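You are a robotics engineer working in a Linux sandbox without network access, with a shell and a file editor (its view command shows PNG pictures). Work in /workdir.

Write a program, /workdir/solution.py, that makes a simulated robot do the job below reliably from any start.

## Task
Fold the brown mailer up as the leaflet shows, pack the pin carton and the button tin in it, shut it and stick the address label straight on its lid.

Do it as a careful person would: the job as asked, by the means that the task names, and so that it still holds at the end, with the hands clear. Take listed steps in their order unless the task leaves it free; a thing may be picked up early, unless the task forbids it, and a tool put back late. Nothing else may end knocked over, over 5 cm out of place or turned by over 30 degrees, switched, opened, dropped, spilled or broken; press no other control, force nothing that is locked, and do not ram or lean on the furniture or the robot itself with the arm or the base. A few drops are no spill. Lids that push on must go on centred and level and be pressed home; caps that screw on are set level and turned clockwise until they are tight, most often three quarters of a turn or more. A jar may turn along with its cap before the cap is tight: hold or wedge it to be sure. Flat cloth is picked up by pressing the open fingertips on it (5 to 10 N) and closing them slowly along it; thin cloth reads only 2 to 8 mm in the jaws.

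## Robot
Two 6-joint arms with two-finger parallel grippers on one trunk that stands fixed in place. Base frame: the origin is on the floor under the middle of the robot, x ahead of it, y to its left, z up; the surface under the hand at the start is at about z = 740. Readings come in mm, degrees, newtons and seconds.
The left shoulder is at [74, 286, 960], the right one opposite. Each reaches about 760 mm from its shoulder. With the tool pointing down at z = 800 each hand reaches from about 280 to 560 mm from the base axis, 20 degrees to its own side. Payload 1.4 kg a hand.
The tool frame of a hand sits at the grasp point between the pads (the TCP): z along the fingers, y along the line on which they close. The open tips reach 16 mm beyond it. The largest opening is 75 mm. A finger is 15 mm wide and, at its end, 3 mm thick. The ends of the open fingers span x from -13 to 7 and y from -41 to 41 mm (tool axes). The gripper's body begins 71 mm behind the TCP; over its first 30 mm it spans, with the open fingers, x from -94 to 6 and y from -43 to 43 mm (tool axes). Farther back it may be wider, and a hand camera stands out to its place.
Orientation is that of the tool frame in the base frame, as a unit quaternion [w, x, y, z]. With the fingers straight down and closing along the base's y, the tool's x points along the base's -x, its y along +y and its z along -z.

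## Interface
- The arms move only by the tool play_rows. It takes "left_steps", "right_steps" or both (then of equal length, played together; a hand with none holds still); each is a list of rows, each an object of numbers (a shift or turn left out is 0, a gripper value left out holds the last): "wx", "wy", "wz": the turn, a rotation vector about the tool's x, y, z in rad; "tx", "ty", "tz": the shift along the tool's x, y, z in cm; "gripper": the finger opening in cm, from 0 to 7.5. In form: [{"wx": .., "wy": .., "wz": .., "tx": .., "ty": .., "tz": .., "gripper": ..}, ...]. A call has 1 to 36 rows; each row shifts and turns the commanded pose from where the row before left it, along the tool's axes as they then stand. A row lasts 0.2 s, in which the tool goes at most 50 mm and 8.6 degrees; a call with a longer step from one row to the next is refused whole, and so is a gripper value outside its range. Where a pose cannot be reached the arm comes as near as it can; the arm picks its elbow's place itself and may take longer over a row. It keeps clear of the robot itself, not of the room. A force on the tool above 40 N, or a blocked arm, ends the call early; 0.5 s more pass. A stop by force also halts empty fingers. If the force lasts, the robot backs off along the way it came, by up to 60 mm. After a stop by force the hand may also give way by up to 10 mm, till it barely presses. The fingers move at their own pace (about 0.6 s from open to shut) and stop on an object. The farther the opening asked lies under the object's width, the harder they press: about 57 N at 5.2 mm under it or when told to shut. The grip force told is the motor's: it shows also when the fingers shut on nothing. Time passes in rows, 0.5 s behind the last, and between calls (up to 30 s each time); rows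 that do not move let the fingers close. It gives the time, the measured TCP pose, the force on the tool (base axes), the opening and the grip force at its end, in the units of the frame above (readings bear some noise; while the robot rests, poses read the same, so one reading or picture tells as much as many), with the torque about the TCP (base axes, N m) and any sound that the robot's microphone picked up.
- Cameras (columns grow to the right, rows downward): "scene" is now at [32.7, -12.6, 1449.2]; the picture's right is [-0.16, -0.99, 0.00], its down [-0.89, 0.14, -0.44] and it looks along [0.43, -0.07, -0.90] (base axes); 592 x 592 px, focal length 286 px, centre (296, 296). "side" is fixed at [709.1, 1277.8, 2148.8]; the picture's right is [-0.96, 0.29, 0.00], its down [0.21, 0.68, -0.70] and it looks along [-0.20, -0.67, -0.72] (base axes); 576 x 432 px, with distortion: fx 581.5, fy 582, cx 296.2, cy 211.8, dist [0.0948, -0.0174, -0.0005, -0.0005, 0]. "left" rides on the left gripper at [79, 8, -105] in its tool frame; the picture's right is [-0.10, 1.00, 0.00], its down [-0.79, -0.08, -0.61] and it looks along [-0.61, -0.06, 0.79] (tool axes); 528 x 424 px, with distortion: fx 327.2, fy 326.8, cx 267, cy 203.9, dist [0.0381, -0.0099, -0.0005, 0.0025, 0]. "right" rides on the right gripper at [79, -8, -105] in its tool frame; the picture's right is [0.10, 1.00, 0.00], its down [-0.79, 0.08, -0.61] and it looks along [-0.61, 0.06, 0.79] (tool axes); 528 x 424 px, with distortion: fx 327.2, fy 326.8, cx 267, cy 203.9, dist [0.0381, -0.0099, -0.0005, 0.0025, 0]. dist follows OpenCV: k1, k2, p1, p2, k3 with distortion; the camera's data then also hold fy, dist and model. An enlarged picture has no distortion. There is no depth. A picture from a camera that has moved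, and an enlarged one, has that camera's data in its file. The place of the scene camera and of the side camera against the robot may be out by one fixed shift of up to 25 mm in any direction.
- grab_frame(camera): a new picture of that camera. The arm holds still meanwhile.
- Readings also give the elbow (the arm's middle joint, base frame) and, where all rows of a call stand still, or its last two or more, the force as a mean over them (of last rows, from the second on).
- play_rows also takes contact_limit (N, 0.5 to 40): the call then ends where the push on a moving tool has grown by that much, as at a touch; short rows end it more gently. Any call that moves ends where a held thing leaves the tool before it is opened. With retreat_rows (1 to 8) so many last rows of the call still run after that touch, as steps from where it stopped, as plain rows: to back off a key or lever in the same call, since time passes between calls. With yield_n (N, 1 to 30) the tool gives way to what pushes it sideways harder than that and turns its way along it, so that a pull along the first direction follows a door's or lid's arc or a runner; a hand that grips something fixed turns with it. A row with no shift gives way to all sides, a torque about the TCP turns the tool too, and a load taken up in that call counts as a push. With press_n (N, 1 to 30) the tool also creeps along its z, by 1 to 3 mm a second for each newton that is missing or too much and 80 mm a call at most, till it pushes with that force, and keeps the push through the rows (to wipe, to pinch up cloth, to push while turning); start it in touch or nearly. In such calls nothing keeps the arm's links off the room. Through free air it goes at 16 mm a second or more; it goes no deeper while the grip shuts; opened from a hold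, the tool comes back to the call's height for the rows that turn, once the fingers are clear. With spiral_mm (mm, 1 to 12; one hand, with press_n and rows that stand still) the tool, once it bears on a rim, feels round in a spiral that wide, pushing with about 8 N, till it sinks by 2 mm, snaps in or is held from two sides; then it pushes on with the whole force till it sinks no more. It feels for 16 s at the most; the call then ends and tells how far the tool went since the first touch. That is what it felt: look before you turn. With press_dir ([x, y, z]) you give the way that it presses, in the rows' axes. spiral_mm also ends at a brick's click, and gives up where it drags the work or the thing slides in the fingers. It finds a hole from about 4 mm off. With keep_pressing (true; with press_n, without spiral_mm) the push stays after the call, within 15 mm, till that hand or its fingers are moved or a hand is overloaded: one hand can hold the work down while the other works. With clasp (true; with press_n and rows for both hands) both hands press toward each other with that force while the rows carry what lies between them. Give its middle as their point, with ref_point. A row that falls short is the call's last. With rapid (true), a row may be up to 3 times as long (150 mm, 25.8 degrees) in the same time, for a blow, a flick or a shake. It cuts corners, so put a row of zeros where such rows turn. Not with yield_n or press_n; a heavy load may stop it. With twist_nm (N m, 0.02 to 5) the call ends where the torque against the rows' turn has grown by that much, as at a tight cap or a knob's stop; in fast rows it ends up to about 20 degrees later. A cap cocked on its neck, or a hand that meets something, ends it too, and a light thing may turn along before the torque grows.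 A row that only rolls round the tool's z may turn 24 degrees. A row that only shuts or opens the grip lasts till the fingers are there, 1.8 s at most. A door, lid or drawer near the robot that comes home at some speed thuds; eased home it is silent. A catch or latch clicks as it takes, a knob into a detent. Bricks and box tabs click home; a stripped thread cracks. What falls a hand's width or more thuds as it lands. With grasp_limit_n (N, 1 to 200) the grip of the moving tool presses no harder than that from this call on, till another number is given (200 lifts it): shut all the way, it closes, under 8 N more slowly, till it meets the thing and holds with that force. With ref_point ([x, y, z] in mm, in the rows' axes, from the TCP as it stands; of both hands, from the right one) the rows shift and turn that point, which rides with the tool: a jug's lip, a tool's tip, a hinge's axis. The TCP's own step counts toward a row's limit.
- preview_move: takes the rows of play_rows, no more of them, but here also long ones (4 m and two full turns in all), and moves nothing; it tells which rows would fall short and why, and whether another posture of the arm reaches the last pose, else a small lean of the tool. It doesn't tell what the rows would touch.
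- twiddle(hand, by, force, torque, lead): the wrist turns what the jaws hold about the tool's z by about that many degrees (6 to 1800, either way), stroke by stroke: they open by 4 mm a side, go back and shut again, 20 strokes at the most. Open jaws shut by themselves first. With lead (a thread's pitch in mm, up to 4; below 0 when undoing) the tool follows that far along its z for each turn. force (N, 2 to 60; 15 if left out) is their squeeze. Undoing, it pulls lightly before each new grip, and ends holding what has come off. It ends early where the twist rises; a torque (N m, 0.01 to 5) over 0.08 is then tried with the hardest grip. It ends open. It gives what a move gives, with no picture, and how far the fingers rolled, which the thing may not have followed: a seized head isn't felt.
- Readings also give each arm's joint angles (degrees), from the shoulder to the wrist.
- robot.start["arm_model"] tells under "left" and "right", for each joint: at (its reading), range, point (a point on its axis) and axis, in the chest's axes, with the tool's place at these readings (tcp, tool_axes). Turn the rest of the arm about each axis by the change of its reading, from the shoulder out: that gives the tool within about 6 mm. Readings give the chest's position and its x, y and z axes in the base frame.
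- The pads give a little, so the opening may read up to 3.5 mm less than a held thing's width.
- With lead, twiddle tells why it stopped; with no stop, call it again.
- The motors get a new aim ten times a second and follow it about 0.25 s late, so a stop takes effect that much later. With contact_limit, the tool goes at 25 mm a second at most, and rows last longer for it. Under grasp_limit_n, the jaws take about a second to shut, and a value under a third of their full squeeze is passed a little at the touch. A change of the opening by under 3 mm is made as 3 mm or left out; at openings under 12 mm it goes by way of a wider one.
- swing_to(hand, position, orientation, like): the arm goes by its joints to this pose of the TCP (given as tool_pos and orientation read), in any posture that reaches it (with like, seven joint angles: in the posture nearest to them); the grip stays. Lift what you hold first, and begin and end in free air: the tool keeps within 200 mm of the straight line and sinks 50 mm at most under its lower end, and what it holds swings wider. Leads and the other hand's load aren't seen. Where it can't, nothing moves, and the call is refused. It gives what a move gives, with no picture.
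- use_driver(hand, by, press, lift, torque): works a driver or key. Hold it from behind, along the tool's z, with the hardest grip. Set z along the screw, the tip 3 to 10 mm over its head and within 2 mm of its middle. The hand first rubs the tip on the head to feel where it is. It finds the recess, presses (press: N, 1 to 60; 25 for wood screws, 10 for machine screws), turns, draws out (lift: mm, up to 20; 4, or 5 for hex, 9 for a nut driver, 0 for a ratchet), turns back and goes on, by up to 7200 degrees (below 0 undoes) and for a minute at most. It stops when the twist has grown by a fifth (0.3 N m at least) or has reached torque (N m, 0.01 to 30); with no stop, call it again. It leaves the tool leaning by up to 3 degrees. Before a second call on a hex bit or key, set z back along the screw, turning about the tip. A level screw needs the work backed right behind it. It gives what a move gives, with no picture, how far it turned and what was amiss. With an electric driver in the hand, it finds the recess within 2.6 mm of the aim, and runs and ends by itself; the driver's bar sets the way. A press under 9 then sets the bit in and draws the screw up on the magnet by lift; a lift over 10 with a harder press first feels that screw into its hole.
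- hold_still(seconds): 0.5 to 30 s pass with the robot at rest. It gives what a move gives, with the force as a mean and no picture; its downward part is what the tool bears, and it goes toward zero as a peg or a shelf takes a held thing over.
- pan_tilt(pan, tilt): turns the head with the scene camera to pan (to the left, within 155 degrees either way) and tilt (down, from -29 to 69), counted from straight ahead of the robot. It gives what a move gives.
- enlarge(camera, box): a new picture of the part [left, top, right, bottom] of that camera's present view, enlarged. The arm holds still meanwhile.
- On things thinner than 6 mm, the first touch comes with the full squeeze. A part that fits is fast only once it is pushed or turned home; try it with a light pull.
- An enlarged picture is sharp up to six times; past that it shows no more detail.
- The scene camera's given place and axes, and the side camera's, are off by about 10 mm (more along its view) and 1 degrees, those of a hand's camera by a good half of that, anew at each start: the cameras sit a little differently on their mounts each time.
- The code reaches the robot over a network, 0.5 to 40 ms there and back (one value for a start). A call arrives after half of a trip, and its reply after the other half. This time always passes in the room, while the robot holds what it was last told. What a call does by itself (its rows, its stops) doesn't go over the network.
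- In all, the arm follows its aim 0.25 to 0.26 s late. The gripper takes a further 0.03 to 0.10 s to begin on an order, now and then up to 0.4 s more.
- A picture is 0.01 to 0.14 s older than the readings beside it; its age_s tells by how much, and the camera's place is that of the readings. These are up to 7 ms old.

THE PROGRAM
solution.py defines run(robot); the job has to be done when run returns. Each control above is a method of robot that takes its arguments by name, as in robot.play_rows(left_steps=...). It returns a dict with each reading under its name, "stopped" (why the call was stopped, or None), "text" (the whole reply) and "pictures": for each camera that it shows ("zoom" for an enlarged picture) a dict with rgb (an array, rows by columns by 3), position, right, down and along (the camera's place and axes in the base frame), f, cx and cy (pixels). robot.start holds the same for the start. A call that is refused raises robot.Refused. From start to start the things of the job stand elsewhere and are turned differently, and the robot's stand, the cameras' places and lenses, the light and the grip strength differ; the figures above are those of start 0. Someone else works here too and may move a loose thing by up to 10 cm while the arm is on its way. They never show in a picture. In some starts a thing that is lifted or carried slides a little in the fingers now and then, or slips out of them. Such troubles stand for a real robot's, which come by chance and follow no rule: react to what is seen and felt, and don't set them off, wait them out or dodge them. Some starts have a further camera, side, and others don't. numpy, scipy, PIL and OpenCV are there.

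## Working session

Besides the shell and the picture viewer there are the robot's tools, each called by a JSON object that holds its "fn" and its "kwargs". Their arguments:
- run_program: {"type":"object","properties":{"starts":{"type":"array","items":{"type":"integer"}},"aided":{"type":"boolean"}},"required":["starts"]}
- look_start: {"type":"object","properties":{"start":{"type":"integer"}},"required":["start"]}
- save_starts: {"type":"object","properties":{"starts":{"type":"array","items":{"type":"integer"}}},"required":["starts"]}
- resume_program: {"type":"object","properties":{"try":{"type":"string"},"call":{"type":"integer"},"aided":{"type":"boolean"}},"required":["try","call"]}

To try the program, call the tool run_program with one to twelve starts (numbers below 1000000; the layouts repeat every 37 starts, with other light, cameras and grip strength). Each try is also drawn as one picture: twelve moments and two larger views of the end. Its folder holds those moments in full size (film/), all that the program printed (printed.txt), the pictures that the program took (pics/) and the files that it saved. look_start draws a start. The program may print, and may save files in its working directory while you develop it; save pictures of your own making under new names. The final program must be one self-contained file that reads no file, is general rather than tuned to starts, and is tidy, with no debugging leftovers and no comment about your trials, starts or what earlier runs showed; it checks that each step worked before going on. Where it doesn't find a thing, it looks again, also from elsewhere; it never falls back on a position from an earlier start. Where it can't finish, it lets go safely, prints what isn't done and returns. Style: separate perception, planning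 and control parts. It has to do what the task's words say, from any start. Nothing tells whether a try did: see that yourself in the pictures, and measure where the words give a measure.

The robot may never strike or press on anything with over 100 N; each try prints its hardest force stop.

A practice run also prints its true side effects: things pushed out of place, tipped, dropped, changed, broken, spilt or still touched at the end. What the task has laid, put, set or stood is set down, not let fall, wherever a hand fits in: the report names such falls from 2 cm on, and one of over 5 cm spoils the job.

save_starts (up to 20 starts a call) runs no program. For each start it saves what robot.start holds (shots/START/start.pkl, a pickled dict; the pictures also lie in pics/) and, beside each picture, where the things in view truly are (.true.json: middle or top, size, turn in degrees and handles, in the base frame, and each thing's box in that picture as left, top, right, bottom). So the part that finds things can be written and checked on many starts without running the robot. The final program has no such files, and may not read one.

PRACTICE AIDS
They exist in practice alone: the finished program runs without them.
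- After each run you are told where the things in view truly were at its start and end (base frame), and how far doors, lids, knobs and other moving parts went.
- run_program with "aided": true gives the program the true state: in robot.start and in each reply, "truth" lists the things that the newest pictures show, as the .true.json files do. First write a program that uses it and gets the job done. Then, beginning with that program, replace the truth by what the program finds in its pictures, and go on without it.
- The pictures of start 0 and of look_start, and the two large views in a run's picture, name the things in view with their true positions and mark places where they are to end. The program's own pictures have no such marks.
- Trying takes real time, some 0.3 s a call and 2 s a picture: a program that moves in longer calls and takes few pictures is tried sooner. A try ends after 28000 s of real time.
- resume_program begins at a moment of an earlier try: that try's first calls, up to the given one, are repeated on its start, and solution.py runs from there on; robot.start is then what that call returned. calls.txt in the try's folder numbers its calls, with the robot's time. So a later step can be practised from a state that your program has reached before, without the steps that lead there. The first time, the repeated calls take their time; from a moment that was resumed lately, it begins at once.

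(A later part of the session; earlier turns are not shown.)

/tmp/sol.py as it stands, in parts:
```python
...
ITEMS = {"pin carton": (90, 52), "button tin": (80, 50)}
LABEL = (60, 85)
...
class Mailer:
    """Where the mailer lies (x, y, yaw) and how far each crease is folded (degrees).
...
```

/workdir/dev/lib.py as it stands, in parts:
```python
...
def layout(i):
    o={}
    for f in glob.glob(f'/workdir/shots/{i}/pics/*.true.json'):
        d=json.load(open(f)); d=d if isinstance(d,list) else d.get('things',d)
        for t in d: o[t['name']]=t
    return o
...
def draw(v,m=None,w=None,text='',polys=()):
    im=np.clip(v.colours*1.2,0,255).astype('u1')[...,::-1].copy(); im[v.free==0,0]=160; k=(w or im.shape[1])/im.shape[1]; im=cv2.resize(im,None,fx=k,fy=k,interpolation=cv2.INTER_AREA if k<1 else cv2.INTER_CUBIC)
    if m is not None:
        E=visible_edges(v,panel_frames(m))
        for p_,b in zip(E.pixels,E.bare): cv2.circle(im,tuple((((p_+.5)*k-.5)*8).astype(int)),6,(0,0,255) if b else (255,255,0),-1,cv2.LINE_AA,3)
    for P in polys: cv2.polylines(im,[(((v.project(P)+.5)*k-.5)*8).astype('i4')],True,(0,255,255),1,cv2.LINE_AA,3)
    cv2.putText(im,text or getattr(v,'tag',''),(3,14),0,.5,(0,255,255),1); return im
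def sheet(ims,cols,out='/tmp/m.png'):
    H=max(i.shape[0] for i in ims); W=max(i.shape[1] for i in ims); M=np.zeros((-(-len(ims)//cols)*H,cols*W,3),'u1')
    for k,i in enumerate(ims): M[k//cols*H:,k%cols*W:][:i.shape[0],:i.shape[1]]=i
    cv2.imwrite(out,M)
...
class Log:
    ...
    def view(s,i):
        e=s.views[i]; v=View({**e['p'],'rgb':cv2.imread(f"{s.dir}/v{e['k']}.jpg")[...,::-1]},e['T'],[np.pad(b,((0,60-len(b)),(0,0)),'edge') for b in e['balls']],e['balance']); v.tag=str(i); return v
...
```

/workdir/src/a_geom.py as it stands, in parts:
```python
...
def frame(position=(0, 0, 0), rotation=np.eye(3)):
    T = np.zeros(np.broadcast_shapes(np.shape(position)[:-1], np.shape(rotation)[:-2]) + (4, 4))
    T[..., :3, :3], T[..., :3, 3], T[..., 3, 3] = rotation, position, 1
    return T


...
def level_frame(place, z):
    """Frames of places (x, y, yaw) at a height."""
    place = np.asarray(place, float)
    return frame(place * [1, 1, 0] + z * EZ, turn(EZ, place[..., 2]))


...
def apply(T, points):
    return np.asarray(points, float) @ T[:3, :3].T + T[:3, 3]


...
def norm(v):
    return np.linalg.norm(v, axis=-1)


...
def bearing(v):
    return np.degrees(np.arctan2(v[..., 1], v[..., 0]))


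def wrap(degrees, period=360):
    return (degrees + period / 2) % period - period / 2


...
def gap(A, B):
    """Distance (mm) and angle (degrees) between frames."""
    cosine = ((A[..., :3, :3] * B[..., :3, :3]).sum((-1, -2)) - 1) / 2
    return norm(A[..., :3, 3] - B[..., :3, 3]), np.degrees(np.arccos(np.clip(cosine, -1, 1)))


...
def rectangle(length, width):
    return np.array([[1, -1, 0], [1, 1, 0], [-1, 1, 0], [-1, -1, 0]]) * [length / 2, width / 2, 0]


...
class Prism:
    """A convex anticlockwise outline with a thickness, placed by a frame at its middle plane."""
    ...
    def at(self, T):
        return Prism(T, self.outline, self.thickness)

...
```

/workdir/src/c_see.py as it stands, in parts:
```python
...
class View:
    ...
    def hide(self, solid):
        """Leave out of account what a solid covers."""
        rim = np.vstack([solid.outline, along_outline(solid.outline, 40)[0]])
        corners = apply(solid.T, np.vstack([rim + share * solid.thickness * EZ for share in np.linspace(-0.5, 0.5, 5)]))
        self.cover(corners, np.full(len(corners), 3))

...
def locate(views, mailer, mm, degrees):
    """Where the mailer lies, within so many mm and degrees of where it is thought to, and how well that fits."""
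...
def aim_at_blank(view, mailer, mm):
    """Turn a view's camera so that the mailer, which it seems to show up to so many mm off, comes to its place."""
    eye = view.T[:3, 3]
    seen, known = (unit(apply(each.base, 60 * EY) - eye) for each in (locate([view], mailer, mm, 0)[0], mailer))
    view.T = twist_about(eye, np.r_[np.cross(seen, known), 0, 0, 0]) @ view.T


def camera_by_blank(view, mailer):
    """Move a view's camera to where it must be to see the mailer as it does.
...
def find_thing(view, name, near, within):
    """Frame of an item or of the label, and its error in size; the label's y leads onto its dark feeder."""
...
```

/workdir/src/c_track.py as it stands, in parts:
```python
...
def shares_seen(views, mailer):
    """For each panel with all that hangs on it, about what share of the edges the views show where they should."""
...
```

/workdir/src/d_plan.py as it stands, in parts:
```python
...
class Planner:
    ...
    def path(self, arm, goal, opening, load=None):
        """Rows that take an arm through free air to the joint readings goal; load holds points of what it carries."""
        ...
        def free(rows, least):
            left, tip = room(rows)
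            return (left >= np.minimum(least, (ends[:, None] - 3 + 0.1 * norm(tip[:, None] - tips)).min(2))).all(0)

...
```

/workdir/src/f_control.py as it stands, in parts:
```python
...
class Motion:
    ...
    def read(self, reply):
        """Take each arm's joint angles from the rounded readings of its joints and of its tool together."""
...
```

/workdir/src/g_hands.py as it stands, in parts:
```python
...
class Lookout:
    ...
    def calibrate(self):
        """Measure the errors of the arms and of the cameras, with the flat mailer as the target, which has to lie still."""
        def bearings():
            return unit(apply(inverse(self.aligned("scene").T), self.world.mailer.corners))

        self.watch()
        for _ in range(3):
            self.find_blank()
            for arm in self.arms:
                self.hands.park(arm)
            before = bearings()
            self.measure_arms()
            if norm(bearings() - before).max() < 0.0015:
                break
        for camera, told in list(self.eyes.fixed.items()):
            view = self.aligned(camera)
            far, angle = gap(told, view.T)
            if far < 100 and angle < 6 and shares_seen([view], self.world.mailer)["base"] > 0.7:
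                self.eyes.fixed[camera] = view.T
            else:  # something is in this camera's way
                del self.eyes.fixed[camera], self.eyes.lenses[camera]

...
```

```bash
cd /workdir && cat > /tmp/s5.py <<'EOF'
exec(open('dev/lib.py').read())
import os
runs=[d for d in glob.glob('runs/*') if os.path.exists(d+'/log.pkl') and os.path.exists(d+'/v150.jpg') and int(d.split('/')[1].split('_')[0])>=120]
runs.sort(key=lambda d:-int(d.split('/')[1].split('_')[0]))
seen=set(); real=TRUNK; none=Prism(frame([0,0,9000]),rectangle(2,2),1); todo=[]
for d in runs:
    s=d.split('start')[1]
    if s in seen: continue
    L=Log(d.split('/')[1])
    if len(L.looks)<12 or L.m(0)['front']>3 or L.looks[0]['views'][0]<30: continue
    seen.add(s); todo.append((s,L))
for s,L in todo[int(sys.argv[1])::2]:
    m=Mailer(L.m(0,'pred').place); n1=L.looks[0]['views'][0]
    P=[np.array(e['T'][:3,3]) for e in L.views[:n1]]
    fixed=[i for i,p in enumerate(P) if p[2]>1350 or abs(p[1])>800]
    side=[i for i in fixed if norm(P[i]-P[fixed[0]])>300]
    out=s+':'
    for TRUNK in (none,real):
        g,sh=locate([L.view(fixed[0])],Mailer([410,40,0]),270,180)
        out+=f'  || find {sh:.2f} {norm((g.place-m.place)[:2]):3.0f} {wrap(g.place[2]-m.place[2]):4.0f}'
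        if side:
            for a in (side[0]-2,side[0]):
                v=L.view(a); told=v.T; aim_at_blank(v,m,300); L.views[a+1]['T']=v.T; v=L.view(a+1); aim_at_blank(v,m,60); camera_by_blank(v,m)
                out+=f" | {gap(told,v.T)[0]:3.0f} {gap(told,v.T)[1]:.1f} {shares_seen([v],m)['base']:.2f}"
    print(out,flush=True)
EOF
export OMP_NUM_THREADS=1 OPENBLAS_NUM_THREADS=1; (timeout 500 python3 /tmp/s5.py 0 > /tmp/o0 2>&1 & timeout 500 python3 /tmp/s5.py 1 > /tmp/o1 2>&1; wait); cat /tmp/o0 /tmp/o1 | wc -l;  cat /tmp/o0 /tmp/o1 | awk '{bad=0; for(i=2;i<=NF;i++){ if($i ~ /^0\.[0-8][0-9]$/ && $(i-1)!="find") bad=1; if($(i-1)=="find" && $i<0.6) bad=1}; if(bad) print}'
```

```text
65
52:  || find 1.00 115   -2 |  11 1.5 0.96 |  14 0.2 0.67  || find 1.00 115   -2 |  11 1.5 0.96 |  14 0.2 0.74
46:  || find 0.93  43   -1 |  24 0.8 0.89 |  22 0.6 0.91  || find 0.92  40   -2 |  24 0.8 0.89 |  22 0.6 0.91
47:  || find 0.59  25   -1 |  26 0.8 0.62 |  23 0.6 0.54  || find 0.75  22    0 |  26 0.8 0.96 |  28 0.6 0.83
78:  || find 0.94  22   -1 |  19 0.2 0.97 |  14 0.8 0.63  || find 0.94  22   -1 |  19 0.2 0.98 |  14 0.8 0.75
50:  || find 0.80  27   -1 |  29 2.0 0.73 |  21 0.3 0.94  || find 0.84  29   -0 |  29 2.0 0.97 |  21 0.3 0.94
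82:  || find 0.73   8    1 |  18 0.9 0.75 |  26 0.3 0.96  || find 0.82   8    1 |  18 0.9 0.97 |  26 0.3 0.96
59:  || find 0.92   8   -1 |  11 1.5 0.97 | 140 3.4 0.09  || find 0.92   8   -1 |  11 1.5 0.97 | 140 3.4 0.09
53:  || find 0.81  30   -0 |  29 0.7 0.77 | 471 10.8 0.14  || find 0.86  30   -0 |  29 0.8 0.96 | 476 10.2 0.21
37:  || find 0.92  14   -1 |   8 0.8 0.98 | 215 5.3 0.02  || find 0.92  14   -1 |   8 0.8 0.98 | 525 22.7 0.04
38:  || find 0.98  25   -1 |  23 1.1 0.98 | 256 5.8 0.04  || find 0.98  25   -1 |  23 1.1 0.98 | 256 5.8 0.04
35:  || find 0.73  25    1 |  12 1.1 0.96 | 372 23.6 0.14  || find 0.73  25    1 |  12 1.1 0.96 | 372 23.6 0.14
45:  || find 0.71  13    0 |   6 0.9 0.75 | 376 12.9 0.15  || find 0.83  13    0 |   6 0.9 0.97 | 145 4.4 0.01
31:  || find 0.94  23    1 |  12 1.1 0.97 | 408 10.0 0.07  || find 0.94  23    1 |  12 1.1 0.97 | 408 10.0 0.07
26:  || find 0.74  19   -1 |   8 1.0 0.98 |  21 2.2 0.00  || find 0.74  19   -1 |   8 1.0 0.98 |  21 2.2 0.00
24:  || find 0.95   7   -1 |  14 0.9 0.98 | 766 29.1 0.24  || find 0.95   7   -1 |  14 0.9 0.98 | 766 29.1 0.24
17:  || find 0.74   8   -0 |  48 0.8 0.97 |  36 4.3 0.00  || find 0.74   8   -0 |  48 0.8 0.97 |  36 4.3 0.00
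16:  || find 0.84  24   -0 |  21 0.4 0.78 | 505 12.3 0.17  || find 0.91  21   -0 |  20 0.4 0.97 | 592 21.2 0.00
27:  || find 0.97   8   -0 |  14 0.4 0.97 | 329 15.4 0.09  || find 0.97   8   -0 |  14 0.4 0.97 | 329 15.4 0.10
14:  || find 0.81  21   -0 |   7 1.4 0.97 | 305 14.0 0.05  || find 0.81  21   -0 |   7 1.4 0.97 | 305 14.0 0.05
8:  || find 0.76  15    0 |  27 1.5 0.75 |  75 3.2 0.00  || find 0.86   8    0 |  27 1.5 0.98 |   1 0.6 0.00
19:  || find 0.96  17    1 |  20 0.6 0.98 | 148 7.4 0.13  || find 0.96  17    1 |  20 0.6 0.98 | 148 7.4 0.13
21:  || find 0.78  19   -0 |  31 1.3 0.97 |  14 2.9 0.00  || find 0.78  19   -0 |  31 1.3 0.97 |  14 2.9 0.00
10:  || find 0.59  17   -0 |  11 6.7 0.00 |   0 0.8 0.00  || find 1.00 205  -47 |   0 3.7 0.00 |   0 1.7 0.00
9:  || find 0.87   9   -0 |  36 1.1 0.98 | 233 9.8 0.06  || find 0.87   9   -0 |  36 1.1 0.98 | 233 9.8 0.06
5:  || find 0.93  30   -1 |  11 1.6 0.81 |  73 2.9 0.03  || find 0.95  30   -1 |  11 1.6 0.96 | 198 18.6 0.18
11:  || find 0.79  21   -1 |  21 1.1 0.97 | 147 5.6 0.14  || find 0.79  21   -1 |  21 1.1 0.97 | 147 5.6 0.14
3:  || find 0.90   1   -1 |   8 0.8 0.98 | 272 15.5 0.08  || find 0.90   1   -1 |   8 0.8 0.98 | 272 15.5 0.08
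119:  || find 0.75  16    0 |  22 0.4 0.75 |  23 0.6 0.57  || find 0.84  17    0 |  22 0.4 0.98 |  23 0.6 0.76
60:  || find 0.98  13    1 |  25 1.2 0.97 |  14 0.5 0.78  || find 0.98  13    1 |  25 1.2 0.97 |  14 0.5 0.78
55:  || find 0.54  16    2  || find 0.74   3    1
74:  || find 0.75  33    0 |  16 1.4 0.75 |  25 0.4 0.91  || find 0.78  37    1 |  16 1.4 0.91 |  25 0.4 0.91
42:  || find 0.87  13   -1 |  11 1.5 0.81 |  23 0.9 0.67  || find 0.87  19   -3 |  11 1.5 0.97 |  23 0.9 0.79
48:  || find 1.00  90   -1 |   6 1.5 0.92 |  16 0.9 0.85  || find 1.00  90   -1 |   6 1.5 0.92 |  16 0.9 0.90
40:  || find 0.93  15   -0 |  18 0.8 0.98 | 665 19.3 0.16  || find 0.93  15   -0 |  18 0.8 0.98 | 665 19.3 0.16
36:  || find 0.89  32    0 |  13 0.9 0.97 | 338 10.2 0.20  || find 0.89  32    0 |  13 0.9 0.97 | 338 10.2 0.20
68:  || find 0.93  22    0 |  13 0.8 0.97 | 264 5.1 0.11  || find 0.93  22    0 |  13 0.8 0.97 | 264 5.1 0.11
71:  || find 0.88  18   -0 |   8 1.0 0.97 | 724 31.1 0.15  || find 0.87  16    1 |   8 1.0 0.97 | 724 31.1 0.15
32:  || find 0.79  25   -2 |  20 1.2 0.87 | 155 5.3 0.04  || find 0.80  25   -2 |  20 1.2 0.96 | 352 8.2 0.06
34:  || find 0.94   9    1 |   6 1.0 0.96 | 164 4.5 0.02  || find 0.92   9    1 |   6 1.0 0.97 |  11 1.9 0.01
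30:  || find 0.87  14   -0 |   8 0.6 0.98 | 678 20.8 0.05  || find 0.87  14   -0 |   8 0.6 0.98 | 678 20.8 0.05
25:  || find 0.95  30    0 |  14 1.3 0.98 | 864 11.8 0.47  || find 0.95  30    0 |  14 1.3 0.98 | 1119 16.9 0.42
13:  || find 0.74  23    1 |  11 1.3 0.73 | 170 4.1 0.06  || find 0.83  23    1 |  11 1.3 0.97 | 277 4.6 0.08
2:  || find 0.96  53   -1 |  36 0.6 0.94 | 338 9.2 0.54  || find 0.96  53   -1 |  36 0.6 0.94 | 338 9.2 0.54
33:  || find 0.80  14   -2 |   8 1.2 0.97 | 175 8.8 0.03  || find 0.80  14   -2 |   8 1.2 0.97 | 170 8.6 0.03
4:  || find 0.88   9    0 |  23 1.5 0.96 |   1 2.5 0.00  || find 0.89   9   -1 |  23 1.5 0.97 |   1 2.1 0.00
22:  || find 0.94  41    0 |  26 0.9 0.97 | 736 34.3 0.14  || find 0.94  41    0 |  26 0.9 0.97 | 736 34.3 0.14
1:  || find 0.99  38    0 |  30 1.0 0.98 | 373 16.2 0.03  || find 0.99  38    0 |  30 1.0 0.98 | 373 16.2 0.03
23:  || find 0.91  17   -0 |  15 0.9 0.97 | 345 10.4 0.19  || find 0.91  17   -0 |  15 0.9 0.97 | 345 10.4 0.19
15:  || find 0.85  21    0 |  11 0.9 0.98 | 121 2.7 0.00  || find 0.85  21    0 |  11 0.9 0.98 | 618 21.1 0.00
29:  || find 0.98  62   -1 |  13 1.7 0.96 | 339 8.1 0.29  || find 0.98  62   -1 |  13 1.7 0.96 | 520 11.6 0.17
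7:  || find 0.78  21   -0 |  16 0.9 0.98 | 192 9.2 0.02  || find 0.78  21   -0 |  16 0.9 0.98 | 192 9.2 0.02
12:  || find 0.91   2   -1 |   6 1.1 0.98 | 804 10.7 0.01  || find 0.91   2   -1 |   6 1.1 0.98 | 319 7.9 0.02
28:  || find 0.96  19    1 |  13 0.6 0.97 | 1017 19.0 0.13  || find 0.96  19    1 |  13 0.6 0.97 | 799 11.6 0.04
```

```bash
cd /workdir && cat > /tmp/s6.py <<'EOF'
exec(open('dev/lib.py').read())
L=Log('123_start10'); ims=[]
print(L.looks[0]['views'][:4], L.m(0,'pred').place, L.m(0).place)
for i in (0,):
    v=L.view(i); g,sh=locate([v],Mailer([410,40,0]),270,180); print(v.T[:3,3],g.place,sh); ims.append(draw(v,g,600)); ims.append(cv2.resize(np.dstack([v.card*255]*3).astype('u1'),ims[-1].shape[1::-1]))
sheet(ims,2)
EOF
python3 /tmp/s6.py
```

```text
[46, 47, 48, 49] [323.4 -91.2 128.1] [323.4 -91.2 128.1]
[  26.7  -29.  1448.1] [337.5 -97.5 128. ] 0.7701128302622087
```

View /tmp/m.png

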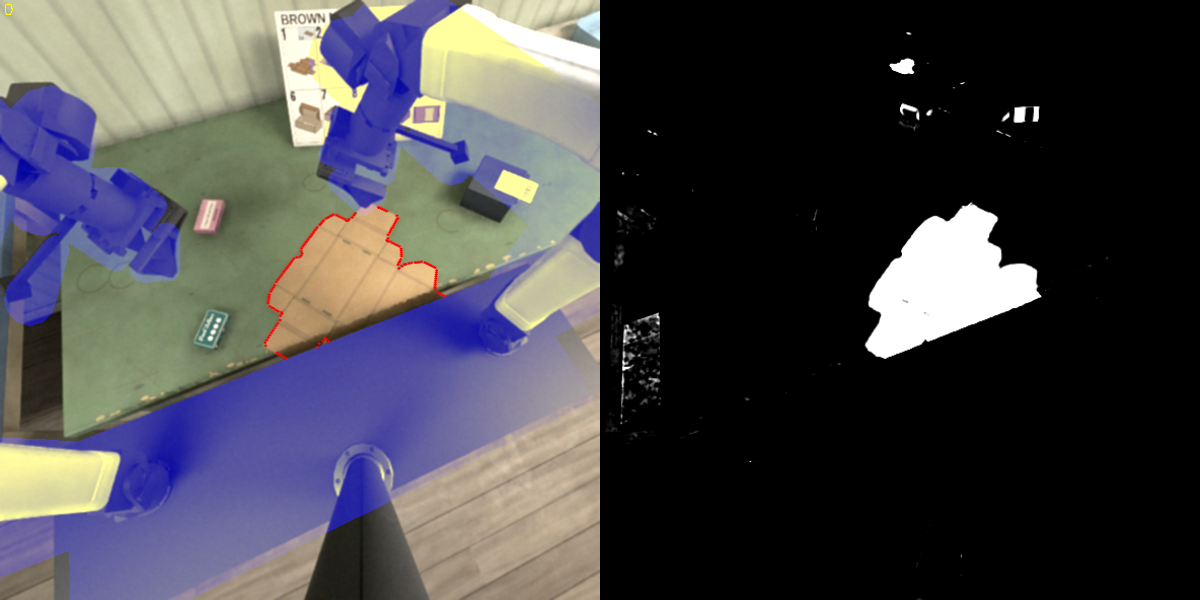

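```bash
cd /workdir && cat > /tmp/s7.py <<'EOF'
exec(open('dev/lib.py').read())
import os
real=TRUNK; none=Prism(frame([0,0,9000]),rectangle(2,2),1)
runs=[d for d in glob.glob('runs/*') if os.path.exists(d+'/log.pkl') and os.path.exists(d+'/v150.jpg') and int(d.split('/')[1].split('_')[0])>=120]
tot=0
for d in runs:
    s=int(d.split('start')[1]); tr=layout(s%37); L=Log(d.split('/')[1]); out=[]
    for l in open(d+'/trace.txt'):
        g=re.match(r'\s+fit (label|pin carton|button tin) (\d+)',l)
        if not g: continue
        name=g[1]; t=tr.get('address label' if name=='label' else name)
        if not t or t['centre'][0]>330 or int(g[2])>=len(L.views): continue
        v=L.view(int(g[2])); v.free[:]=1; v.hide(real); tot+=1
        P=apply(level_frame([*t['centre'][:2],t['yaw']],t['centre'][2]),rectangle(*ITEMS.get(name,LABEL))*1.1)
        a=v.at(v.free,P).sum(); v.free[:]=1; b=v.at(v.free,P).sum()
        if a<b: out.append((name,g[2],b-a))
    if out: print(d,out)
print(tot)
EOF
python3 /tmp/s7.py
```

```text
runs/152_start119 [('label', '43', 1), ('label', '313', 1), ('label', '314', 2), ('label', '323', 1), ('label', '332', 1), ('label', '341', 1), ('label', '350', 1)]
runs/124_start8 [('label', '36', 1)]
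runs/143_start82 [('label', '43', 1), ('label', '328', 1), ('label', '337', 1)]
runs/140_start45 [('label', '36', 1), ('label', '305', 1), ('label', '314', 1)]
258
```

```bash
cd /workdir && sed -n '/^def find_patches/,/^def find_thing/p' src/c_see.py; cat > /tmp/s8.py <<'EOF'
exec(open('dev/lib.py').read())
real=TRUNK; none=Prism(frame([0,0,9000]),rectangle(2,2),1); ims=[]
for r,ks in (('152_start119',(43,313,314,350)),('143_start82',(43,328)),('140_start45',(36,305))):
    L=Log(r)
    for k in ks:
        o=[]
        for TRUNK in (none,real):
            v=L.view(k); T,e=find_thing(v,'label',np.array([226,-337,815.]),150)
            o.append((round(e,1),None if T is None else (T[:2,3],round(bearing(T[:3,0]),1))))
        print(r,k,o); ims.append(draw(v,None,370))
sheet(ims,4)
EOF
python3 /tmp/s8.py
```

```text
def find_patches(view, name, size, plane, within):
    """Frames of the rectangles of a thing's colour in a plane, near its origin, and how far (mm) their sides are from size."""
    cell = max(0.5, within / 250)
    steps = np.arange(-within, within, cell)
    masks = view.at(np.stack(looks_like(view, name), -1), apply(plane, table_grid(steps, steps, 0)))
    speck, *gaps = (cv2.getStructuringElement(cv2.MORPH_ELLIPSE, (int(mm / cell) | 1,) * 2) for mm in (11, 5, 28))
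    found = []
    for mask, across in product(np.moveaxis(masks, -1, 0).astype(np.uint8, order="C"), gaps):
        mask = cv2.fillPoly(0 * mask, outlines(cv2.morphologyEx(mask, cv2.MORPH_CLOSE, across)), 1)
        for outline in outlines(cv2.morphologyEx(mask, cv2.MORPH_OPEN, speck)):
            middle, sides, yaw = cv2.minAreaRect(steps[outline[:, 0, ::-1]].astype(np.float32, order="C"))
            if (sides[0] > sides[1]) != (size[0] > size[1]):
                sides, yaw = sides[::-1], yaw + 90
            inside = cv2.fillPoly(0 * mask, [outline], 1) > 0
            if inside.sum() * cell ** 2 > 0.65 * np.prod(sides) and masks[inside, 1].mean() > 0.02:
                found.append((plane @ level_frame([*middle, wrap(yaw, 180)], 0), abs(np.subtract(sides, size)).max()))
    return sorted(found, key=lambda each: each[1])


def find_thing(view, name, near, within):
152_start119 43 [(1.1, (array([ 224.5, -344.3]), -68.0)), (1.1, (array([ 224.5, -344.3]), -68.0))]
152_start119 313 [(1.1, (array([ 224.7, -344. ]), -68.2)), (1.1, (array([ 224.7, -344. ]), -68.2))]
152_start119 314 [(39.3, (array([ 270.4, -327.3]), 1.3)), (inf, None)]
152_start119 350 [(0.8, (array([ 224.4, -343.8]), -68.1)), (0.8, (array([ 224.4, -343.8]), -68.1))]
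143_start82 43 [(1.4, (array([ 224.2, -344.4]), -68.2)), (1.4, (array([ 224.2, -344.4]), -68.2))]
143_start82 328 [(1.5, (array([ 224.4, -344.2]), -68.2)), (1.5, (array([ 224.4, -344.2]), -68.2))]
140_start45 36 [(0.5, (array([ 224.8, -344.4]), -68.2)), (0.5, (array([ 224.8, -344.4]), -68.2))]
140_start45 305 [(0.5, (array([ 224.7, -344. ]), -67.9)), (0.5, (array([ 224.7, -344. ]), -67.9))]
```

View /tmp/m.png

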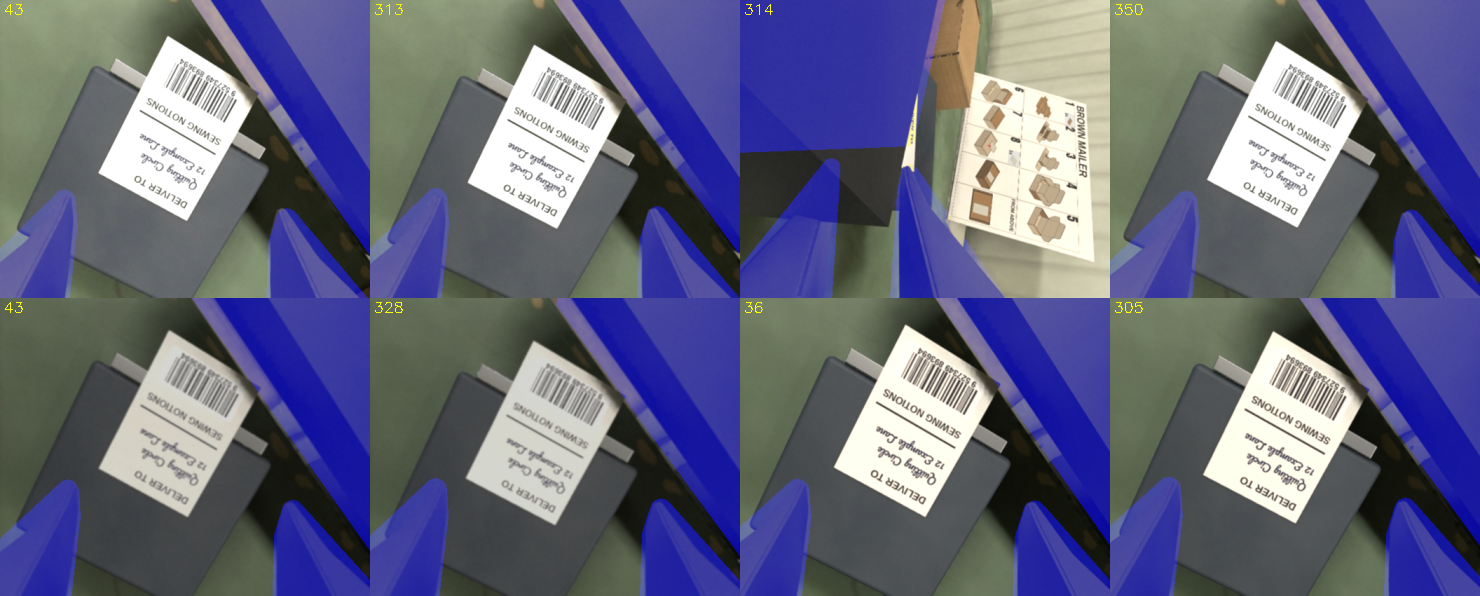

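```bash
cd /workdir && sed -i 's/self.world.mailer)\["base"\] > 0.7:/self.world.mailer)["base"] > 0.6:/' src/g_hands.py && cp -r src old/src_c22 && cat src/*.py > solution.py && python3 -m py_compile solution.py && python3 -c "import solution" && diff -r old/src_c21 src
```

```text
diff -r old/src_c21/a_geom.py src/a_geom.py
173c173,174
< BODY = [Prism(frame([40, 0, 819]), rectangle(244, 800), 86), Prism(frame([-40, 0, 1200]), rectangle(100, 90), 700)]
---
> TRUNK = Prism(frame([40, 0, 819]), rectangle(244, 800), 86)
> BODY = [TRUNK, Prism(frame([-40, 0, 1200]), rectangle(100, 90), 700)]
diff -r old/src_c21/c_see.py src/c_see.py
38a39
>         self.hide(TRUNK)
diff -r old/src_c21/c_track.py src/c_track.py
117a118,121
>     def doubtful(name):
>         by_the_trunk = apply(mailer.base @ mailer.folded(name), HULLS[name])[:, 0].min() < 210
>         return not (by_the_trunk and mailer[name] < 4) and shares_seen(views, mailer)[name] < 0.8
> 
126c130
<             if not hidden and (name in worked or shares_seen(views, mailer)[name] < 0.8):
---
>             if not hidden and (name in worked or doubtful(name)):
diff -r old/src_c21/g_hands.py src/g_hands.py
214,216c214,218
<             self.eyes.fixed[camera] = self.aligned(camera).T
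<             far, angle = gap(told, self.eyes.fixed[camera])
<             if far > 100 or angle > 6:
---
>             view = self.aligned(camera)
>             far, angle = gap(told, view.T)
>             if far < 100 and angle < 6 and shares_seen([view], self.world.mailer)["base"] > 0.6:
>                 self.eyes.fixed[camera] = view.T
>             else:  # something is in this camera's way
```

{"fn": "run_program", "kwargs": {"starts": [185,187,190,191,192,194,195,196,197,198,203,219]}}

```text
start 185: the program ran to its end; ended at 2049 s after 816 calls; force stops 0; side effects: none; picture: runs/154_start185/film.png
truly, at the start (base frame, mm): brown mailer middle [450.0, -156.0, 741.0], turned 57.0 degrees; pin carton middle [350.0, 340.0, 748.0], turned 53.0 degrees; brown mailer inside top [446.0, -154.0, 743.0], turned 57.0 degrees; button tin middle [272.0, 108.0, 748.0], turned 127.0 degrees; address label middle [279.0, -444.0, 815.0], turned -59.0 degrees; brown mailer left outer wall middle [383.0, -259.0, 741.0], turned to -0.0 degrees (shut 90.0, open 0.0); brown mailer left wall top middle [366.0, -286.0, 741.0], turned to 0.0 degrees (shut 90.0, open 0.0); brown mailer left back ear middle [320.0, -207.0, 741.0], turned to 0.0 degrees (shut 90.0, open 0.0); brown mailer left inner wall middle [348.0, -313.0, 741.0], turned to 0.0 degrees (shut 90.0, open 0.0); brown mailer left front ear middle [457.0, -296.0, 741.0], turned to -0.0 degrees (shut 90.0, open 0.0); brown mailer tuck flap middle [246.0, -25.0, 741.0], turned to -0.0 degrees (shut 90.0, open 0.0); brown mailer back wall middle [380.0, -111.0, 741.0], turned to -0.0 degrees (shut 90.0, open 0.0); brown mailer right lid wing middle [367.0, 20.0, 741.0], turned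 to 0.0 degrees (shut 90.0, open 0.0); brown mailer left lid wing middle [255.0, -153.0, 741.0], turned to 0.0 degrees (shut 90.0, open 0.0); label feeder middle [314.0, -424.0, 777.0], turned -59.0 degrees; brown mailer lid middle [312.0, -67.0, 741.0], turned to -0.0 degrees (shut 90.0, open 0.0)
truly, at the end (base frame, mm): brown mailer middle [453.0, -24.0, 741.0], turned -91.0 degrees; pin carton middle [454.0, 6.0, 751.0], turned -1.0 degrees; brown mailer inside top [457.0, -24.0, 743.0], turned -91.0 degrees; button tin middle [449.0, -56.0, 751.0], turned -1.0 degrees; address label middle [460.0, -44.0, 799.0], turned -92.0 degrees; label feeder middle [314.0, -424.0, 777.0], turned -59.0 degrees; brown mailer right wall top middle [451.0, -114.0, 800.0], turned to 81.8 degrees (shut 90.0, open 0.0); brown mailer right front ear middle [421.0, -113.0, 769.0], turned to 89.5 degrees (shut 90.0, open 0.0); brown mailer right outer wall middle [451.0, -117.0, 771.0], turned to 89.6 degrees (shut 90.0, open 0.0)
truly, parts that move: brown mailer left outer wall turns from 90 (shut) to 0 (open) degrees: -0 at the start, -0.5 to 90.4 on the way, 89.5 at the end; brown mailer left wall top turns from 90 (shut) to 0 (open) degrees: 0 at the start, 0 to 98.9 on the way, 84.2 at the end; brown mailer left back ear turns from 90 (shut) to 0 (open) degrees: 0 at the start, -57.3 to 140.8 on the way, 89.5 at the end; brown mailer left inner wall turns from 90 (shut) to 0 (open) degrees: 0 at the start, 0 to 109.2 on the way, 95 at the end; brown mailer left front ear turns from 90 (shut) to 0 (open) degrees: -0 at the start, -10.3 to 145.5 on the way, 89.5 at the end; brown mailer tuck flap turns from 90 (shut) to 0 (open) degrees: -0 at the start, -0.1 to 111 on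 the way, 88 at the end; brown mailer back wall turns from 90 (shut) to 0 (open) degrees: -0 at the start, -0 to 156.3 on the way, 91 at the end; brown mailer right lid wing turns from 90 (shut) to 0 (open) degrees: 0 at the start, -0.5 to 172 on the way, 101.9 at the end

start 187: the program ran to its end; ended at 2632 s after 1055 calls; force stops 0; side effects: none; picture: runs/154_start187/film.png
truly, at the start (base frame, mm): brown mailer middle [505.0, 186.0, 741.0], turned 172.0 degrees; pin carton middle [539.0, 428.0, 748.0], turned -164.0 degrees; brown mailer inside top [505.0, 182.0, 743.0], turned 172.0 degrees; button tin middle [403.0, 462.0, 748.0], turned 144.0 degrees; address label middle [383.0, -162.0, 815.0], turned -94.0 degrees; brown mailer right lid wing middle [379.0, 38.0, 741.0], turned to 0.0 degrees (shut 90.0, open 0.0); brown mailer right back ear middle [381.0, 122.0, 741.0], turned to 0.0 degrees (shut 90.0, open 0.0); brown mailer right inner wall middle [321.0, 213.0, 741.0], turned to -0.0 degrees (shut 90.0, open 0.0); brown mailer right front ear middle [405.0, 284.0, 741.0], turned to -0.0 degrees (shut 90.0, open 0.0); brown mailer right wall top middle [352.0, 209.0, 741.0], turned to -0.0 degrees (shut 90.0, open 0.0); brown mailer right outer wall middle [384.0, 204.0, 741.0], turned to -0.0 degrees (shut 90.0, open 0.0); label feeder middle [423.0, -165.0, 777.0], turned -94.0 degrees; brown mailer lid middle [481.0, 23.0, 741.0], turned to -0.0 degrees (shut 90.0, open 0.0); brown mailer tuck flap middle [470.0, -53.0, 741.0], turned to -0.0 degrees (shut 90.0, open 0.0); brown mailer back wall middle [493.0, 104.0, 741.0], turned to -0.0 degrees (shut 90.0, open 0.0); brown mailer front wall middle [518.0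, 268.0, 741.0], turned to 0.0 degrees (shut 90.0, open 0.0)
truly, at the end (base frame, mm): brown mailer middle [431.0, 32.0, 741.0], turned -83.0 degrees; pin carton middle [426.0, 64.0, 751.0], turned -173.0 degrees; brown mailer inside top [435.0, 33.0, 743.0], turned -83.0 degrees; button tin middle [434.0, -4.0, 751.0], turned -173.0 degrees; address label middle [436.0, 10.0, 799.0], turned -85.0 degrees; label feeder middle [423.0, -165.0, 777.0], turned -94.0 degrees; brown mailer left wall top middle [420.0, 122.0, 800.0], turned to 82.4 degrees (shut 90.0, open 0.0); brown mailer left front ear middle [390.0, 118.0, 769.0], turned to 89.5 degrees (shut 90.0, open 0.0); brown mailer left outer wall middle [420.0, 125.0, 771.0], turned to 89.6 degrees (shut 90.0, open 0.0); brown mailer left inner wall middle [421.0, 118.0, 772.0], turned to 96.9 degrees (shut 90.0, open 0.0); brown mailer left lid wing middle [422.0, 109.0, 776.0], turned to 102.0 degrees (shut 90.0, open 0.0); brown mailer left back ear middle [450.0, 125.0, 769.0], turned to 89.5 degrees (shut 90.0, open 0.0)
truly, parts that move: brown mailer right lid wing turns from 90 (shut) to 0 (open) degrees: 0 at the start, -0.3 to 172 on the way, 102.1 at the end; brown mailer right back ear turns from 90 (shut) to 0 (open) degrees: 0 at the start, -57.5 to 148.2 on the way, 89.5 at the end; brown mailer right inner wall turns from 90 (shut) to 0 (open) degrees: -0 at the start, -0 to 106.5 on the way, 95.9 at the end; brown mailer right front ear turns from 90 (shut) to 0 (open) degrees: -0 at the start, -10 to 141.3 on the way, 89.5 at the end; brown mailer right wall top turns from 90 (shut) to 0 (open) degrees: -0 at the start, -0 to 99.2 on the way, 83.3 at the end; brown mailer right outer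 wall turns from 90 (shut) to 0 (open) degrees: -0 at the start, -0 to 90.4 on the way, 89.6 at the end; brown mailer lid turns from 90 (shut) to 0 (open) degrees: -0 at the start, -3.5 to 91.5 on the way, 91.5 at the end; brown mailer tuck flap turns from 90 (shut) to 0 (open) degrees: -0 at the start, -0 to 116 on the way, 88.1 at the end

start 190: the program ran to its end; ended at 2344 s after 901 calls; force stops 2, the hardest at 50 N; side effects: none; picture: runs/154_start190/film.png
truly, at the start (base frame, mm): brown mailer middle [369.0, -107.0, 741.0], turned 35.0 degrees; pin carton middle [554.0, 244.0, 748.0], turned 91.0 degrees; brown mailer inside top [367.0, -103.0, 743.0], turned 35.0 degrees; button tin middle [244.0, 253.0, 748.0], turned -19.0 degrees; address label middle [395.0, -363.0, 815.0], turned -81.0 degrees; brown mailer right lid wing middle [358.0, 88.0, 741.0], turned to 0.0 degrees (shut 90.0, open 0.0); brown mailer lid middle [274.0, 28.0, 741.0], turned to -0.0 degrees (shut 90.0, open 0.0); brown mailer tuck flap middle [229.0, 91.0, 741.0], turned to -0.0 degrees (shut 90.0, open 0.0); brown mailer right back ear middle [415.0, 26.0, 741.0], turned to 0.0 degrees (shut 90.0, open 0.0); brown mailer back wall middle [321.0, -39.0, 741.0], turned to -0.0 degrees (shut 90.0, open 0.0); brown mailer left outer wall middle [269.0, -177.0, 741.0], turned to -0.0 degrees (shut 90.0, open 0.0); brown mailer left back ear middle [229.0, -106.0, 741.0], turned to 0.0 degrees (shut 90.0, open 0.0); brown mailer left wall top middle [243.0, -196.0, 741.0], turned to 0.0 degrees (shut 90.0, open 0.0); brown mailer left front ear middle [324.0, -239.0, 741.0], turned to -0.0 degrees (shut 90.0, open 0.0); brown mailer left lid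 wing middle [190.0, -32.0, 741.0], turned to 0.0 degrees (shut 90.0, open 0.0); brown mailer front wall middle [417.0, -174.0, 741.0], turned to 0.0 degrees (shut 90.0, open 0.0)
truly, at the end (base frame, mm): brown mailer middle [413.0, -4.0, 741.0], turned -90.0 degrees; pin carton middle [415.0, 27.0, 751.0], turned 180.0 degrees; brown mailer inside top [417.0, -4.0, 743.0], turned -90.0 degrees; address label middle [418.0, -20.0, 799.0], turned -90.0 degrees; label feeder middle [435.0, -356.0, 777.0], turned -81.0 degrees; brown mailer right wall top middle [412.0, -94.0, 800.0], turned to 81.9 degrees (shut 90.0, open 0.0); brown mailer left wall top middle [413.0, 86.0, 800.0], turned to 82.0 degrees (shut 90.0, open 0.0); brown mailer right front ear middle [381.0, -94.0, 769.0], turned to 89.5 degrees (shut 90.0, open 0.0); brown mailer right outer wall middle [412.0, -97.0, 771.0], turned to 89.6 degrees (shut 90.0, open 0.0); brown mailer left outer wall middle [413.0, 90.0, 771.0], turned to 89.6 degrees (shut 90.0, open 0.0)
truly, parts that move: brown mailer right lid wing turns from 90 (shut) to 0 (open) degrees: 0 at the start, 0 to 172 on the way, 102.9 at the end; brown mailer lid turns from 90 (shut) to 0 (open) degrees: -0 at the start, -2.7 to 91.5 on the way, 91.5 at the end; brown mailer tuck flap turns from 90 (shut) to 0 (open) degrees: -0 at the start, -0 to 115.9 on the way, 88 at the end; brown mailer right back ear turns from 90 (shut) to 0 (open) degrees: 0 at the start, -55.4 to 147.6 on the way, 89.5 at the end; brown mailer back wall turns from 90 (shut) to 0 (open) degrees: -0 at the start, -0 to 155.6 on the way, 91 at the end; brown mailer left outer wall turns from 90 (shut) to 0 (open) degrees: -0 at the start, -0 to 90.4 on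 the way, 89.6 at the end; brown mailer left back ear turns from 90 (shut) to 0 (open) degrees: 0 at the start, -55.4 to 148.6 on the way, 89.5 at the end; brown mailer left wall top turns from 90 (shut) to 0 (open) degrees: 0 at the start, -0.3 to 99.1 on the way, 82 at the end

start 191: the program ran to its end; ended at 2270 s after 919 calls; force stops 1, the hardest at 43 N; side effects: none; picture: runs/154_start191/film.png
truly, at the start (base frame, mm): brown mailer middle [400.0, 158.0, 741.0], turned -146.0 degrees; pin carton middle [483.0, 404.0, 748.0], turned 177.0 degrees; brown mailer inside top [402.0, 155.0, 743.0], turned -146.0 degrees; button tin middle [242.0, 442.0, 748.0], turned -14.0 degrees; address label middle [463.0, -311.0, 815.0], turned -57.0 degrees; brown mailer right inner wall middle [244.0, 55.0, 741.0], turned to 0.0 degrees (shut 90.0, open 0.0); brown mailer right back ear middle [350.0, 27.0, 741.0], turned to 0.0 degrees (shut 90.0, open 0.0); brown mailer right wall top middle [271.0, 72.0, 741.0], turned to 0.0 degrees (shut 90.0, open 0.0); brown mailer right outer wall middle [298.0, 90.0, 741.0], turned to -0.0 degrees (shut 90.0, open 0.0); brown mailer right lid wing middle [405.0, -37.0, 741.0], turned to 0.0 degrees (shut 90.0, open 0.0); brown mailer left front ear middle [449.0, 289.0, 741.0], turned to -0.0 degrees (shut 90.0, open 0.0); brown mailer front wall middle [354.0, 227.0, 741.0], turned to 0.0 degrees (shut 90.0, open 0.0); brown mailer right front ear middle [260.0, 163.0, 741.0], turned to -0.0 degrees (shut 90.0, open 0.0); brown mailer back wall middle [446.0, 89.0, 741.0], turned to -0.0 degrees (shut 90.0, open 0.0); brown mailer lid middle [491.0, 21.0, 741.0], turned to -0.0 degrees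 (shut 90.0, open 0.0); brown mailer left outer wall middle [502.0, 226.0, 741.0], turned to -0.0 degrees (shut 90.0, open 0.0)
truly, at the end (base frame, mm): brown mailer middle [396.0, -23.0, 741.0], turned -91.0 degrees; pin carton middle [399.0, 9.0, 751.0], turned 179.0 degrees; brown mailer inside top [400.0, -23.0, 743.0], turned -91.0 degrees; button tin middle [393.0, -58.0, 751.0], turned -1.0 degrees; address label middle [401.0, -47.0, 799.0], turned -90.0 degrees; label feeder middle [497.0, -289.0, 777.0], turned -57.0 degrees; brown mailer right wall top middle [394.0, -113.0, 800.0], turned to 81.2 degrees (shut 90.0, open 0.0); brown mailer right front ear middle [363.0, -113.0, 769.0], turned to 89.5 degrees (shut 90.0, open 0.0); brown mailer right outer wall middle [394.0, -117.0, 771.0], turned to 89.6 degrees (shut 90.0, open 0.0); brown mailer right inner wall middle [394.0, -110.0, 772.0], turned to 98.0 degrees (shut 90.0, open 0.0); brown mailer right lid wing middle [395.0, -101.0, 776.0], turned to 102.0 degrees (shut 90.0, open 0.0); brown mailer left wall top middle [397.0, 67.0, 800.0], turned to 83.6 degrees (shut 90.0, open 0.0)
truly, parts that move: brown mailer right inner wall turns from 90 (shut) to 0 (open) degrees: 0 at the start, -0.4 to 106.6 on the way, 98 at the end; brown mailer right back ear turns from 90 (shut) to 0 (open) degrees: 0 at the start, -56.2 to 143.6 on the way, 89.5 at the end; brown mailer right wall top turns from 90 (shut) to 0 (open) degrees: 0 at the start, 0 to 99.1 on the way, 81.2 at the end; brown mailer right outer wall turns from 90 (shut) to 0 (open) degrees: -0 at the start, -0.1 to 90.4 on the way, 89.6 at the end; brown mailer right lid wing turns from 90 (shut) to 0 (open) degrees: 0 at the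 start, 0 to 172 on the way, 102 at the end; brown mailer left front ear turns from 90 (shut) to 0 (open) degrees: -0 at the start, -9.9 to 144.3 on the way, 89.5 at the end; brown mailer front wall turns from 90 (shut) to 0 (open) degrees: 0 at the start, 0 to 141.1 on the way, 89.4 at the end; brown mailer right front ear turns from 90 (shut) to 0 (open) degrees: -0 at the start, -9.9 to 142.1 on the way, 89.5 at the end

start 192: the program ran to its end; ended at 2321 s after 932 calls; force stops 0; side effects: none; picture: runs/154_start192/film.png
truly, at the start (base frame, mm): brown mailer middle [553.0, 143.0, 741.0], turned 137.0 degrees; pin carton middle [663.0, 452.0, 748.0], turned 70.0 degrees; brown mailer inside top [550.0, 141.0, 743.0], turned 137.0 degrees; button tin middle [366.0, 320.0, 748.0], turned -101.0 degrees; address label middle [408.0, -220.0, 815.0], turned -106.0 degrees; brown mailer right inner wall middle [416.0, 271.0, 741.0], turned to 0.0 degrees (shut 90.0, open 0.0); brown mailer tuck flap middle [388.0, -34.0, 741.0], turned to -0.0 degrees (shut 90.0, open 0.0); brown mailer right wall top middle [440.0, 249.0, 741.0], turned to 0.0 degrees (shut 90.0, open 0.0); brown mailer right outer wall middle [463.0, 227.0, 741.0], turned to -0.0 degrees (shut 90.0, open 0.0); brown mailer right back ear middle [414.0, 161.0, 741.0], turned to 0.0 degrees (shut 90.0, open 0.0); brown mailer right lid wing middle [365.0, 93.0, 741.0], turned to 0.0 degrees (shut 90.0, open 0.0); brown mailer lid middle [441.0, 23.0, 741.0], turned to -0.0 degrees (shut 90.0, open 0.0); brown mailer right front ear middle [526.0, 281.0, 741.0], turned to -0.0 degrees (shut 90.0, open 0.0); label feeder middle [447.0, -231.0, 777.0], turned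 -106.0 degrees; brown mailer left lid wing middle [516.0, -48.0, 741.0], turned to 0.0 degrees (shut 90.0, open 0.0); brown mailer back wall middle [497.0, 83.0, 741.0], turned to -0.0 degrees (shut 90.0, open 0.0)
truly, at the end (base frame, mm): brown mailer middle [434.0, -17.0, 741.0], turned -90.0 degrees; pin carton middle [434.0, 14.0, 751.0], turned 1.0 degrees; brown mailer inside top [438.0, -17.0, 743.0], turned -90.0 degrees; button tin middle [435.0, -54.0, 751.0], turned -180.0 degrees; address label middle [440.0, -38.0, 799.0], turned -89.0 degrees; label feeder middle [447.0, -231.0, 777.0], turned -106.0 degrees; brown mailer right wall top middle [435.0, -107.0, 800.0], turned to 82.4 degrees (shut 90.0, open 0.0); brown mailer right front ear middle [404.0, -107.0, 769.0], turned to 89.5 degrees (shut 90.0, open 0.0); brown mailer right outer wall middle [435.0, -110.0, 771.0], turned to 89.6 degrees (shut 90.0, open 0.0); brown mailer right inner wall middle [435.0, -103.0, 772.0], turned to 96.8 degrees (shut 90.0, open 0.0); brown mailer right lid wing middle [436.0, -98.0, 776.0], turned to 92.0 degrees (shut 90.0, open 0.0)
truly, parts that move: brown mailer right inner wall turns from 90 (shut) to 0 (open) degrees: 0 at the start, -0.1 to 105.8 on the way, 96.8 at the end; brown mailer tuck flap turns from 90 (shut) to 0 (open) degrees: -0 at the start, -0.3 to 124.9 on the way, 88.1 at the end; brown mailer right wall top turns from 90 (shut) to 0 (open) degrees: 0 at the start, 0 to 99.1 on the way, 82.4 at the end; brown mailer right outer wall turns from 90 (shut) to 0 (open) degrees: -0 at the start, -1.3 to 90.4 on the way, 89.6 at the end; brown mailer right back ear turns from 90 (shut) to 0 (open) degrees: 0 at the start, -59.3 to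 146.8 on the way, 89.5 at the end; brown mailer right lid wing turns from 90 (shut) to 0 (open) degrees: 0 at the start, -0.8 to 154.7 on the way, 92 at the end; brown mailer lid turns from 90 (shut) to 0 (open) degrees: -0 at the start, -4.7 to 91.5 on the way, 91.5 at the end; brown mailer right front ear turns from 90 (shut) to 0 (open) degrees: -0 at the start, -24.9 to 140.4 on the way, 89.5 at the end

start 194: the program ran to its end; ended at 2199 s after 862 calls; force stops 0; side effects: none; picture: runs/154_start194/film.png
truly, at the start (base frame, mm): brown mailer middle [393.0, 115.0, 741.0], turned -86.0 degrees; pin carton middle [398.0, 413.0, 748.0], turned -155.0 degrees; brown mailer inside top [396.0, 116.0, 743.0], turned -86.0 degrees; button tin middle [491.0, 296.0, 748.0], turned 179.0 degrees; address label middle [513.0, -124.0, 815.0], turned -119.0 degrees; brown mailer right front ear middle [319.0, -4.0, 741.0], turned to -0.0 degrees (shut 90.0, open 0.0); brown mailer front wall middle [310.0, 110.0, 741.0], turned to 0.0 degrees (shut 90.0, open 0.0); brown mailer right outer wall middle [401.0, -7.0, 741.0], turned to -0.0 degrees (shut 90.0, open 0.0); brown mailer right wall top middle [403.0, -39.0, 741.0], turned to 0.0 degrees (shut 90.0, open 0.0); brown mailer left front ear middle [303.0, 223.0, 741.0], turned to -0.0 degrees (shut 90.0, open 0.0); brown mailer right inner wall middle [406.0, -71.0, 741.0], turned to 0.0 degrees (shut 90.0, open 0.0); brown mailer left inner wall middle [379.0, 302.0, 741.0], turned to 0.0 degrees (shut 90.0, open 0.0); brown mailer left wall top middle [382.0, 270.0, 741.0], turned to 0.0 degrees (shut 90.0, open 0.0); brown mailer left outer wall middle [384.0, 238.0, 741.0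], turned to -0.0 degrees (shut 90.0, open 0.0); brown mailer right back ear middle [482.0, 8.0, 741.0], turned to 0.0 degrees (shut 90.0, open 0.0); brown mailer back wall middle [475.0, 121.0, 741.0], turned to -0.0 degrees (shut 90.0, open 0.0)
truly, at the end (base frame, mm): brown mailer middle [384.0, -29.0, 741.0], turned -89.0 degrees; pin carton middle [386.0, 3.0, 751.0], turned 180.0 degrees; brown mailer inside top [388.0, -29.0, 743.0], turned -89.0 degrees; button tin middle [385.0, -64.0, 751.0], turned -180.0 degrees; address label middle [387.0, -45.0, 799.0], turned -88.0 degrees; brown mailer right wall top middle [386.0, -119.0, 800.0], turned to 82.0 degrees (shut 90.0, open 0.0); brown mailer right front ear middle [355.0, -120.0, 769.0], turned to 89.5 degrees (shut 90.0, open 0.0); brown mailer right outer wall middle [386.0, -122.0, 771.0], turned to 89.6 degrees (shut 90.0, open 0.0); brown mailer right inner wall middle [386.0, -115.0, 772.0], turned to 97.2 degrees (shut 90.0, open 0.0); brown mailer right lid wing middle [387.0, -107.0, 776.0], turned to 102.1 degrees (shut 90.0, open 0.0); brown mailer right back ear middle [416.0, -119.0, 769.0], turned to 89.5 degrees (shut 90.0, open 0.0); brown mailer left wall top middle [383.0, 61.0, 800.0], turned to 79.9 degrees (shut 90.0, open 0.0)
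truly, parts that move: brown mailer right front ear turns from 90 (shut) to 0 (open) degrees: -0 at the start, -0.5 to 143.6 on the way, 89.5 at the end; brown mailer front wall turns from 90 (shut) to 0 (open) degrees: 0 at the start, 0 to 134.7 on the way, 89.4 at the end; brown mailer right outer wall turns from 90 (shut) to 0 (open) degrees: -0 at the start, -2.2 to 90.4 on the way, 89.6 at the end; brown mailer right wall top turns from 90 (shut) to 0 (open) degrees: 0 at the start, -0.3 to 98.9 on the way, 82 at the end; brown mailer left front ear turns from 90 (shut) to 0 (open) degrees: -0 at the start, -0.5 to 141.5 on the way, 89.5 at the end; brown mailer right inner wall turns from 90 (shut) to 0 (open) degrees: 0 at the start, -0.1 to 108 on the way, 97.2 at the end; brown mailer left inner wall turns from 90 (shut) to 0 (open) degrees: 0 at the start, 0 to 109.8 on the way, 99.3 at the end; brown mailer left wall top turns from 90 (shut) to 0 (open) degrees: 0 at the start, 0 to 90.2 on the way, 79.9 at the end

start 195: the program ran to its end; ended at 1055 s after 379 calls; force stops 1, the hardest at 45 N; side effects: none; picture: runs/154_start195/film.png
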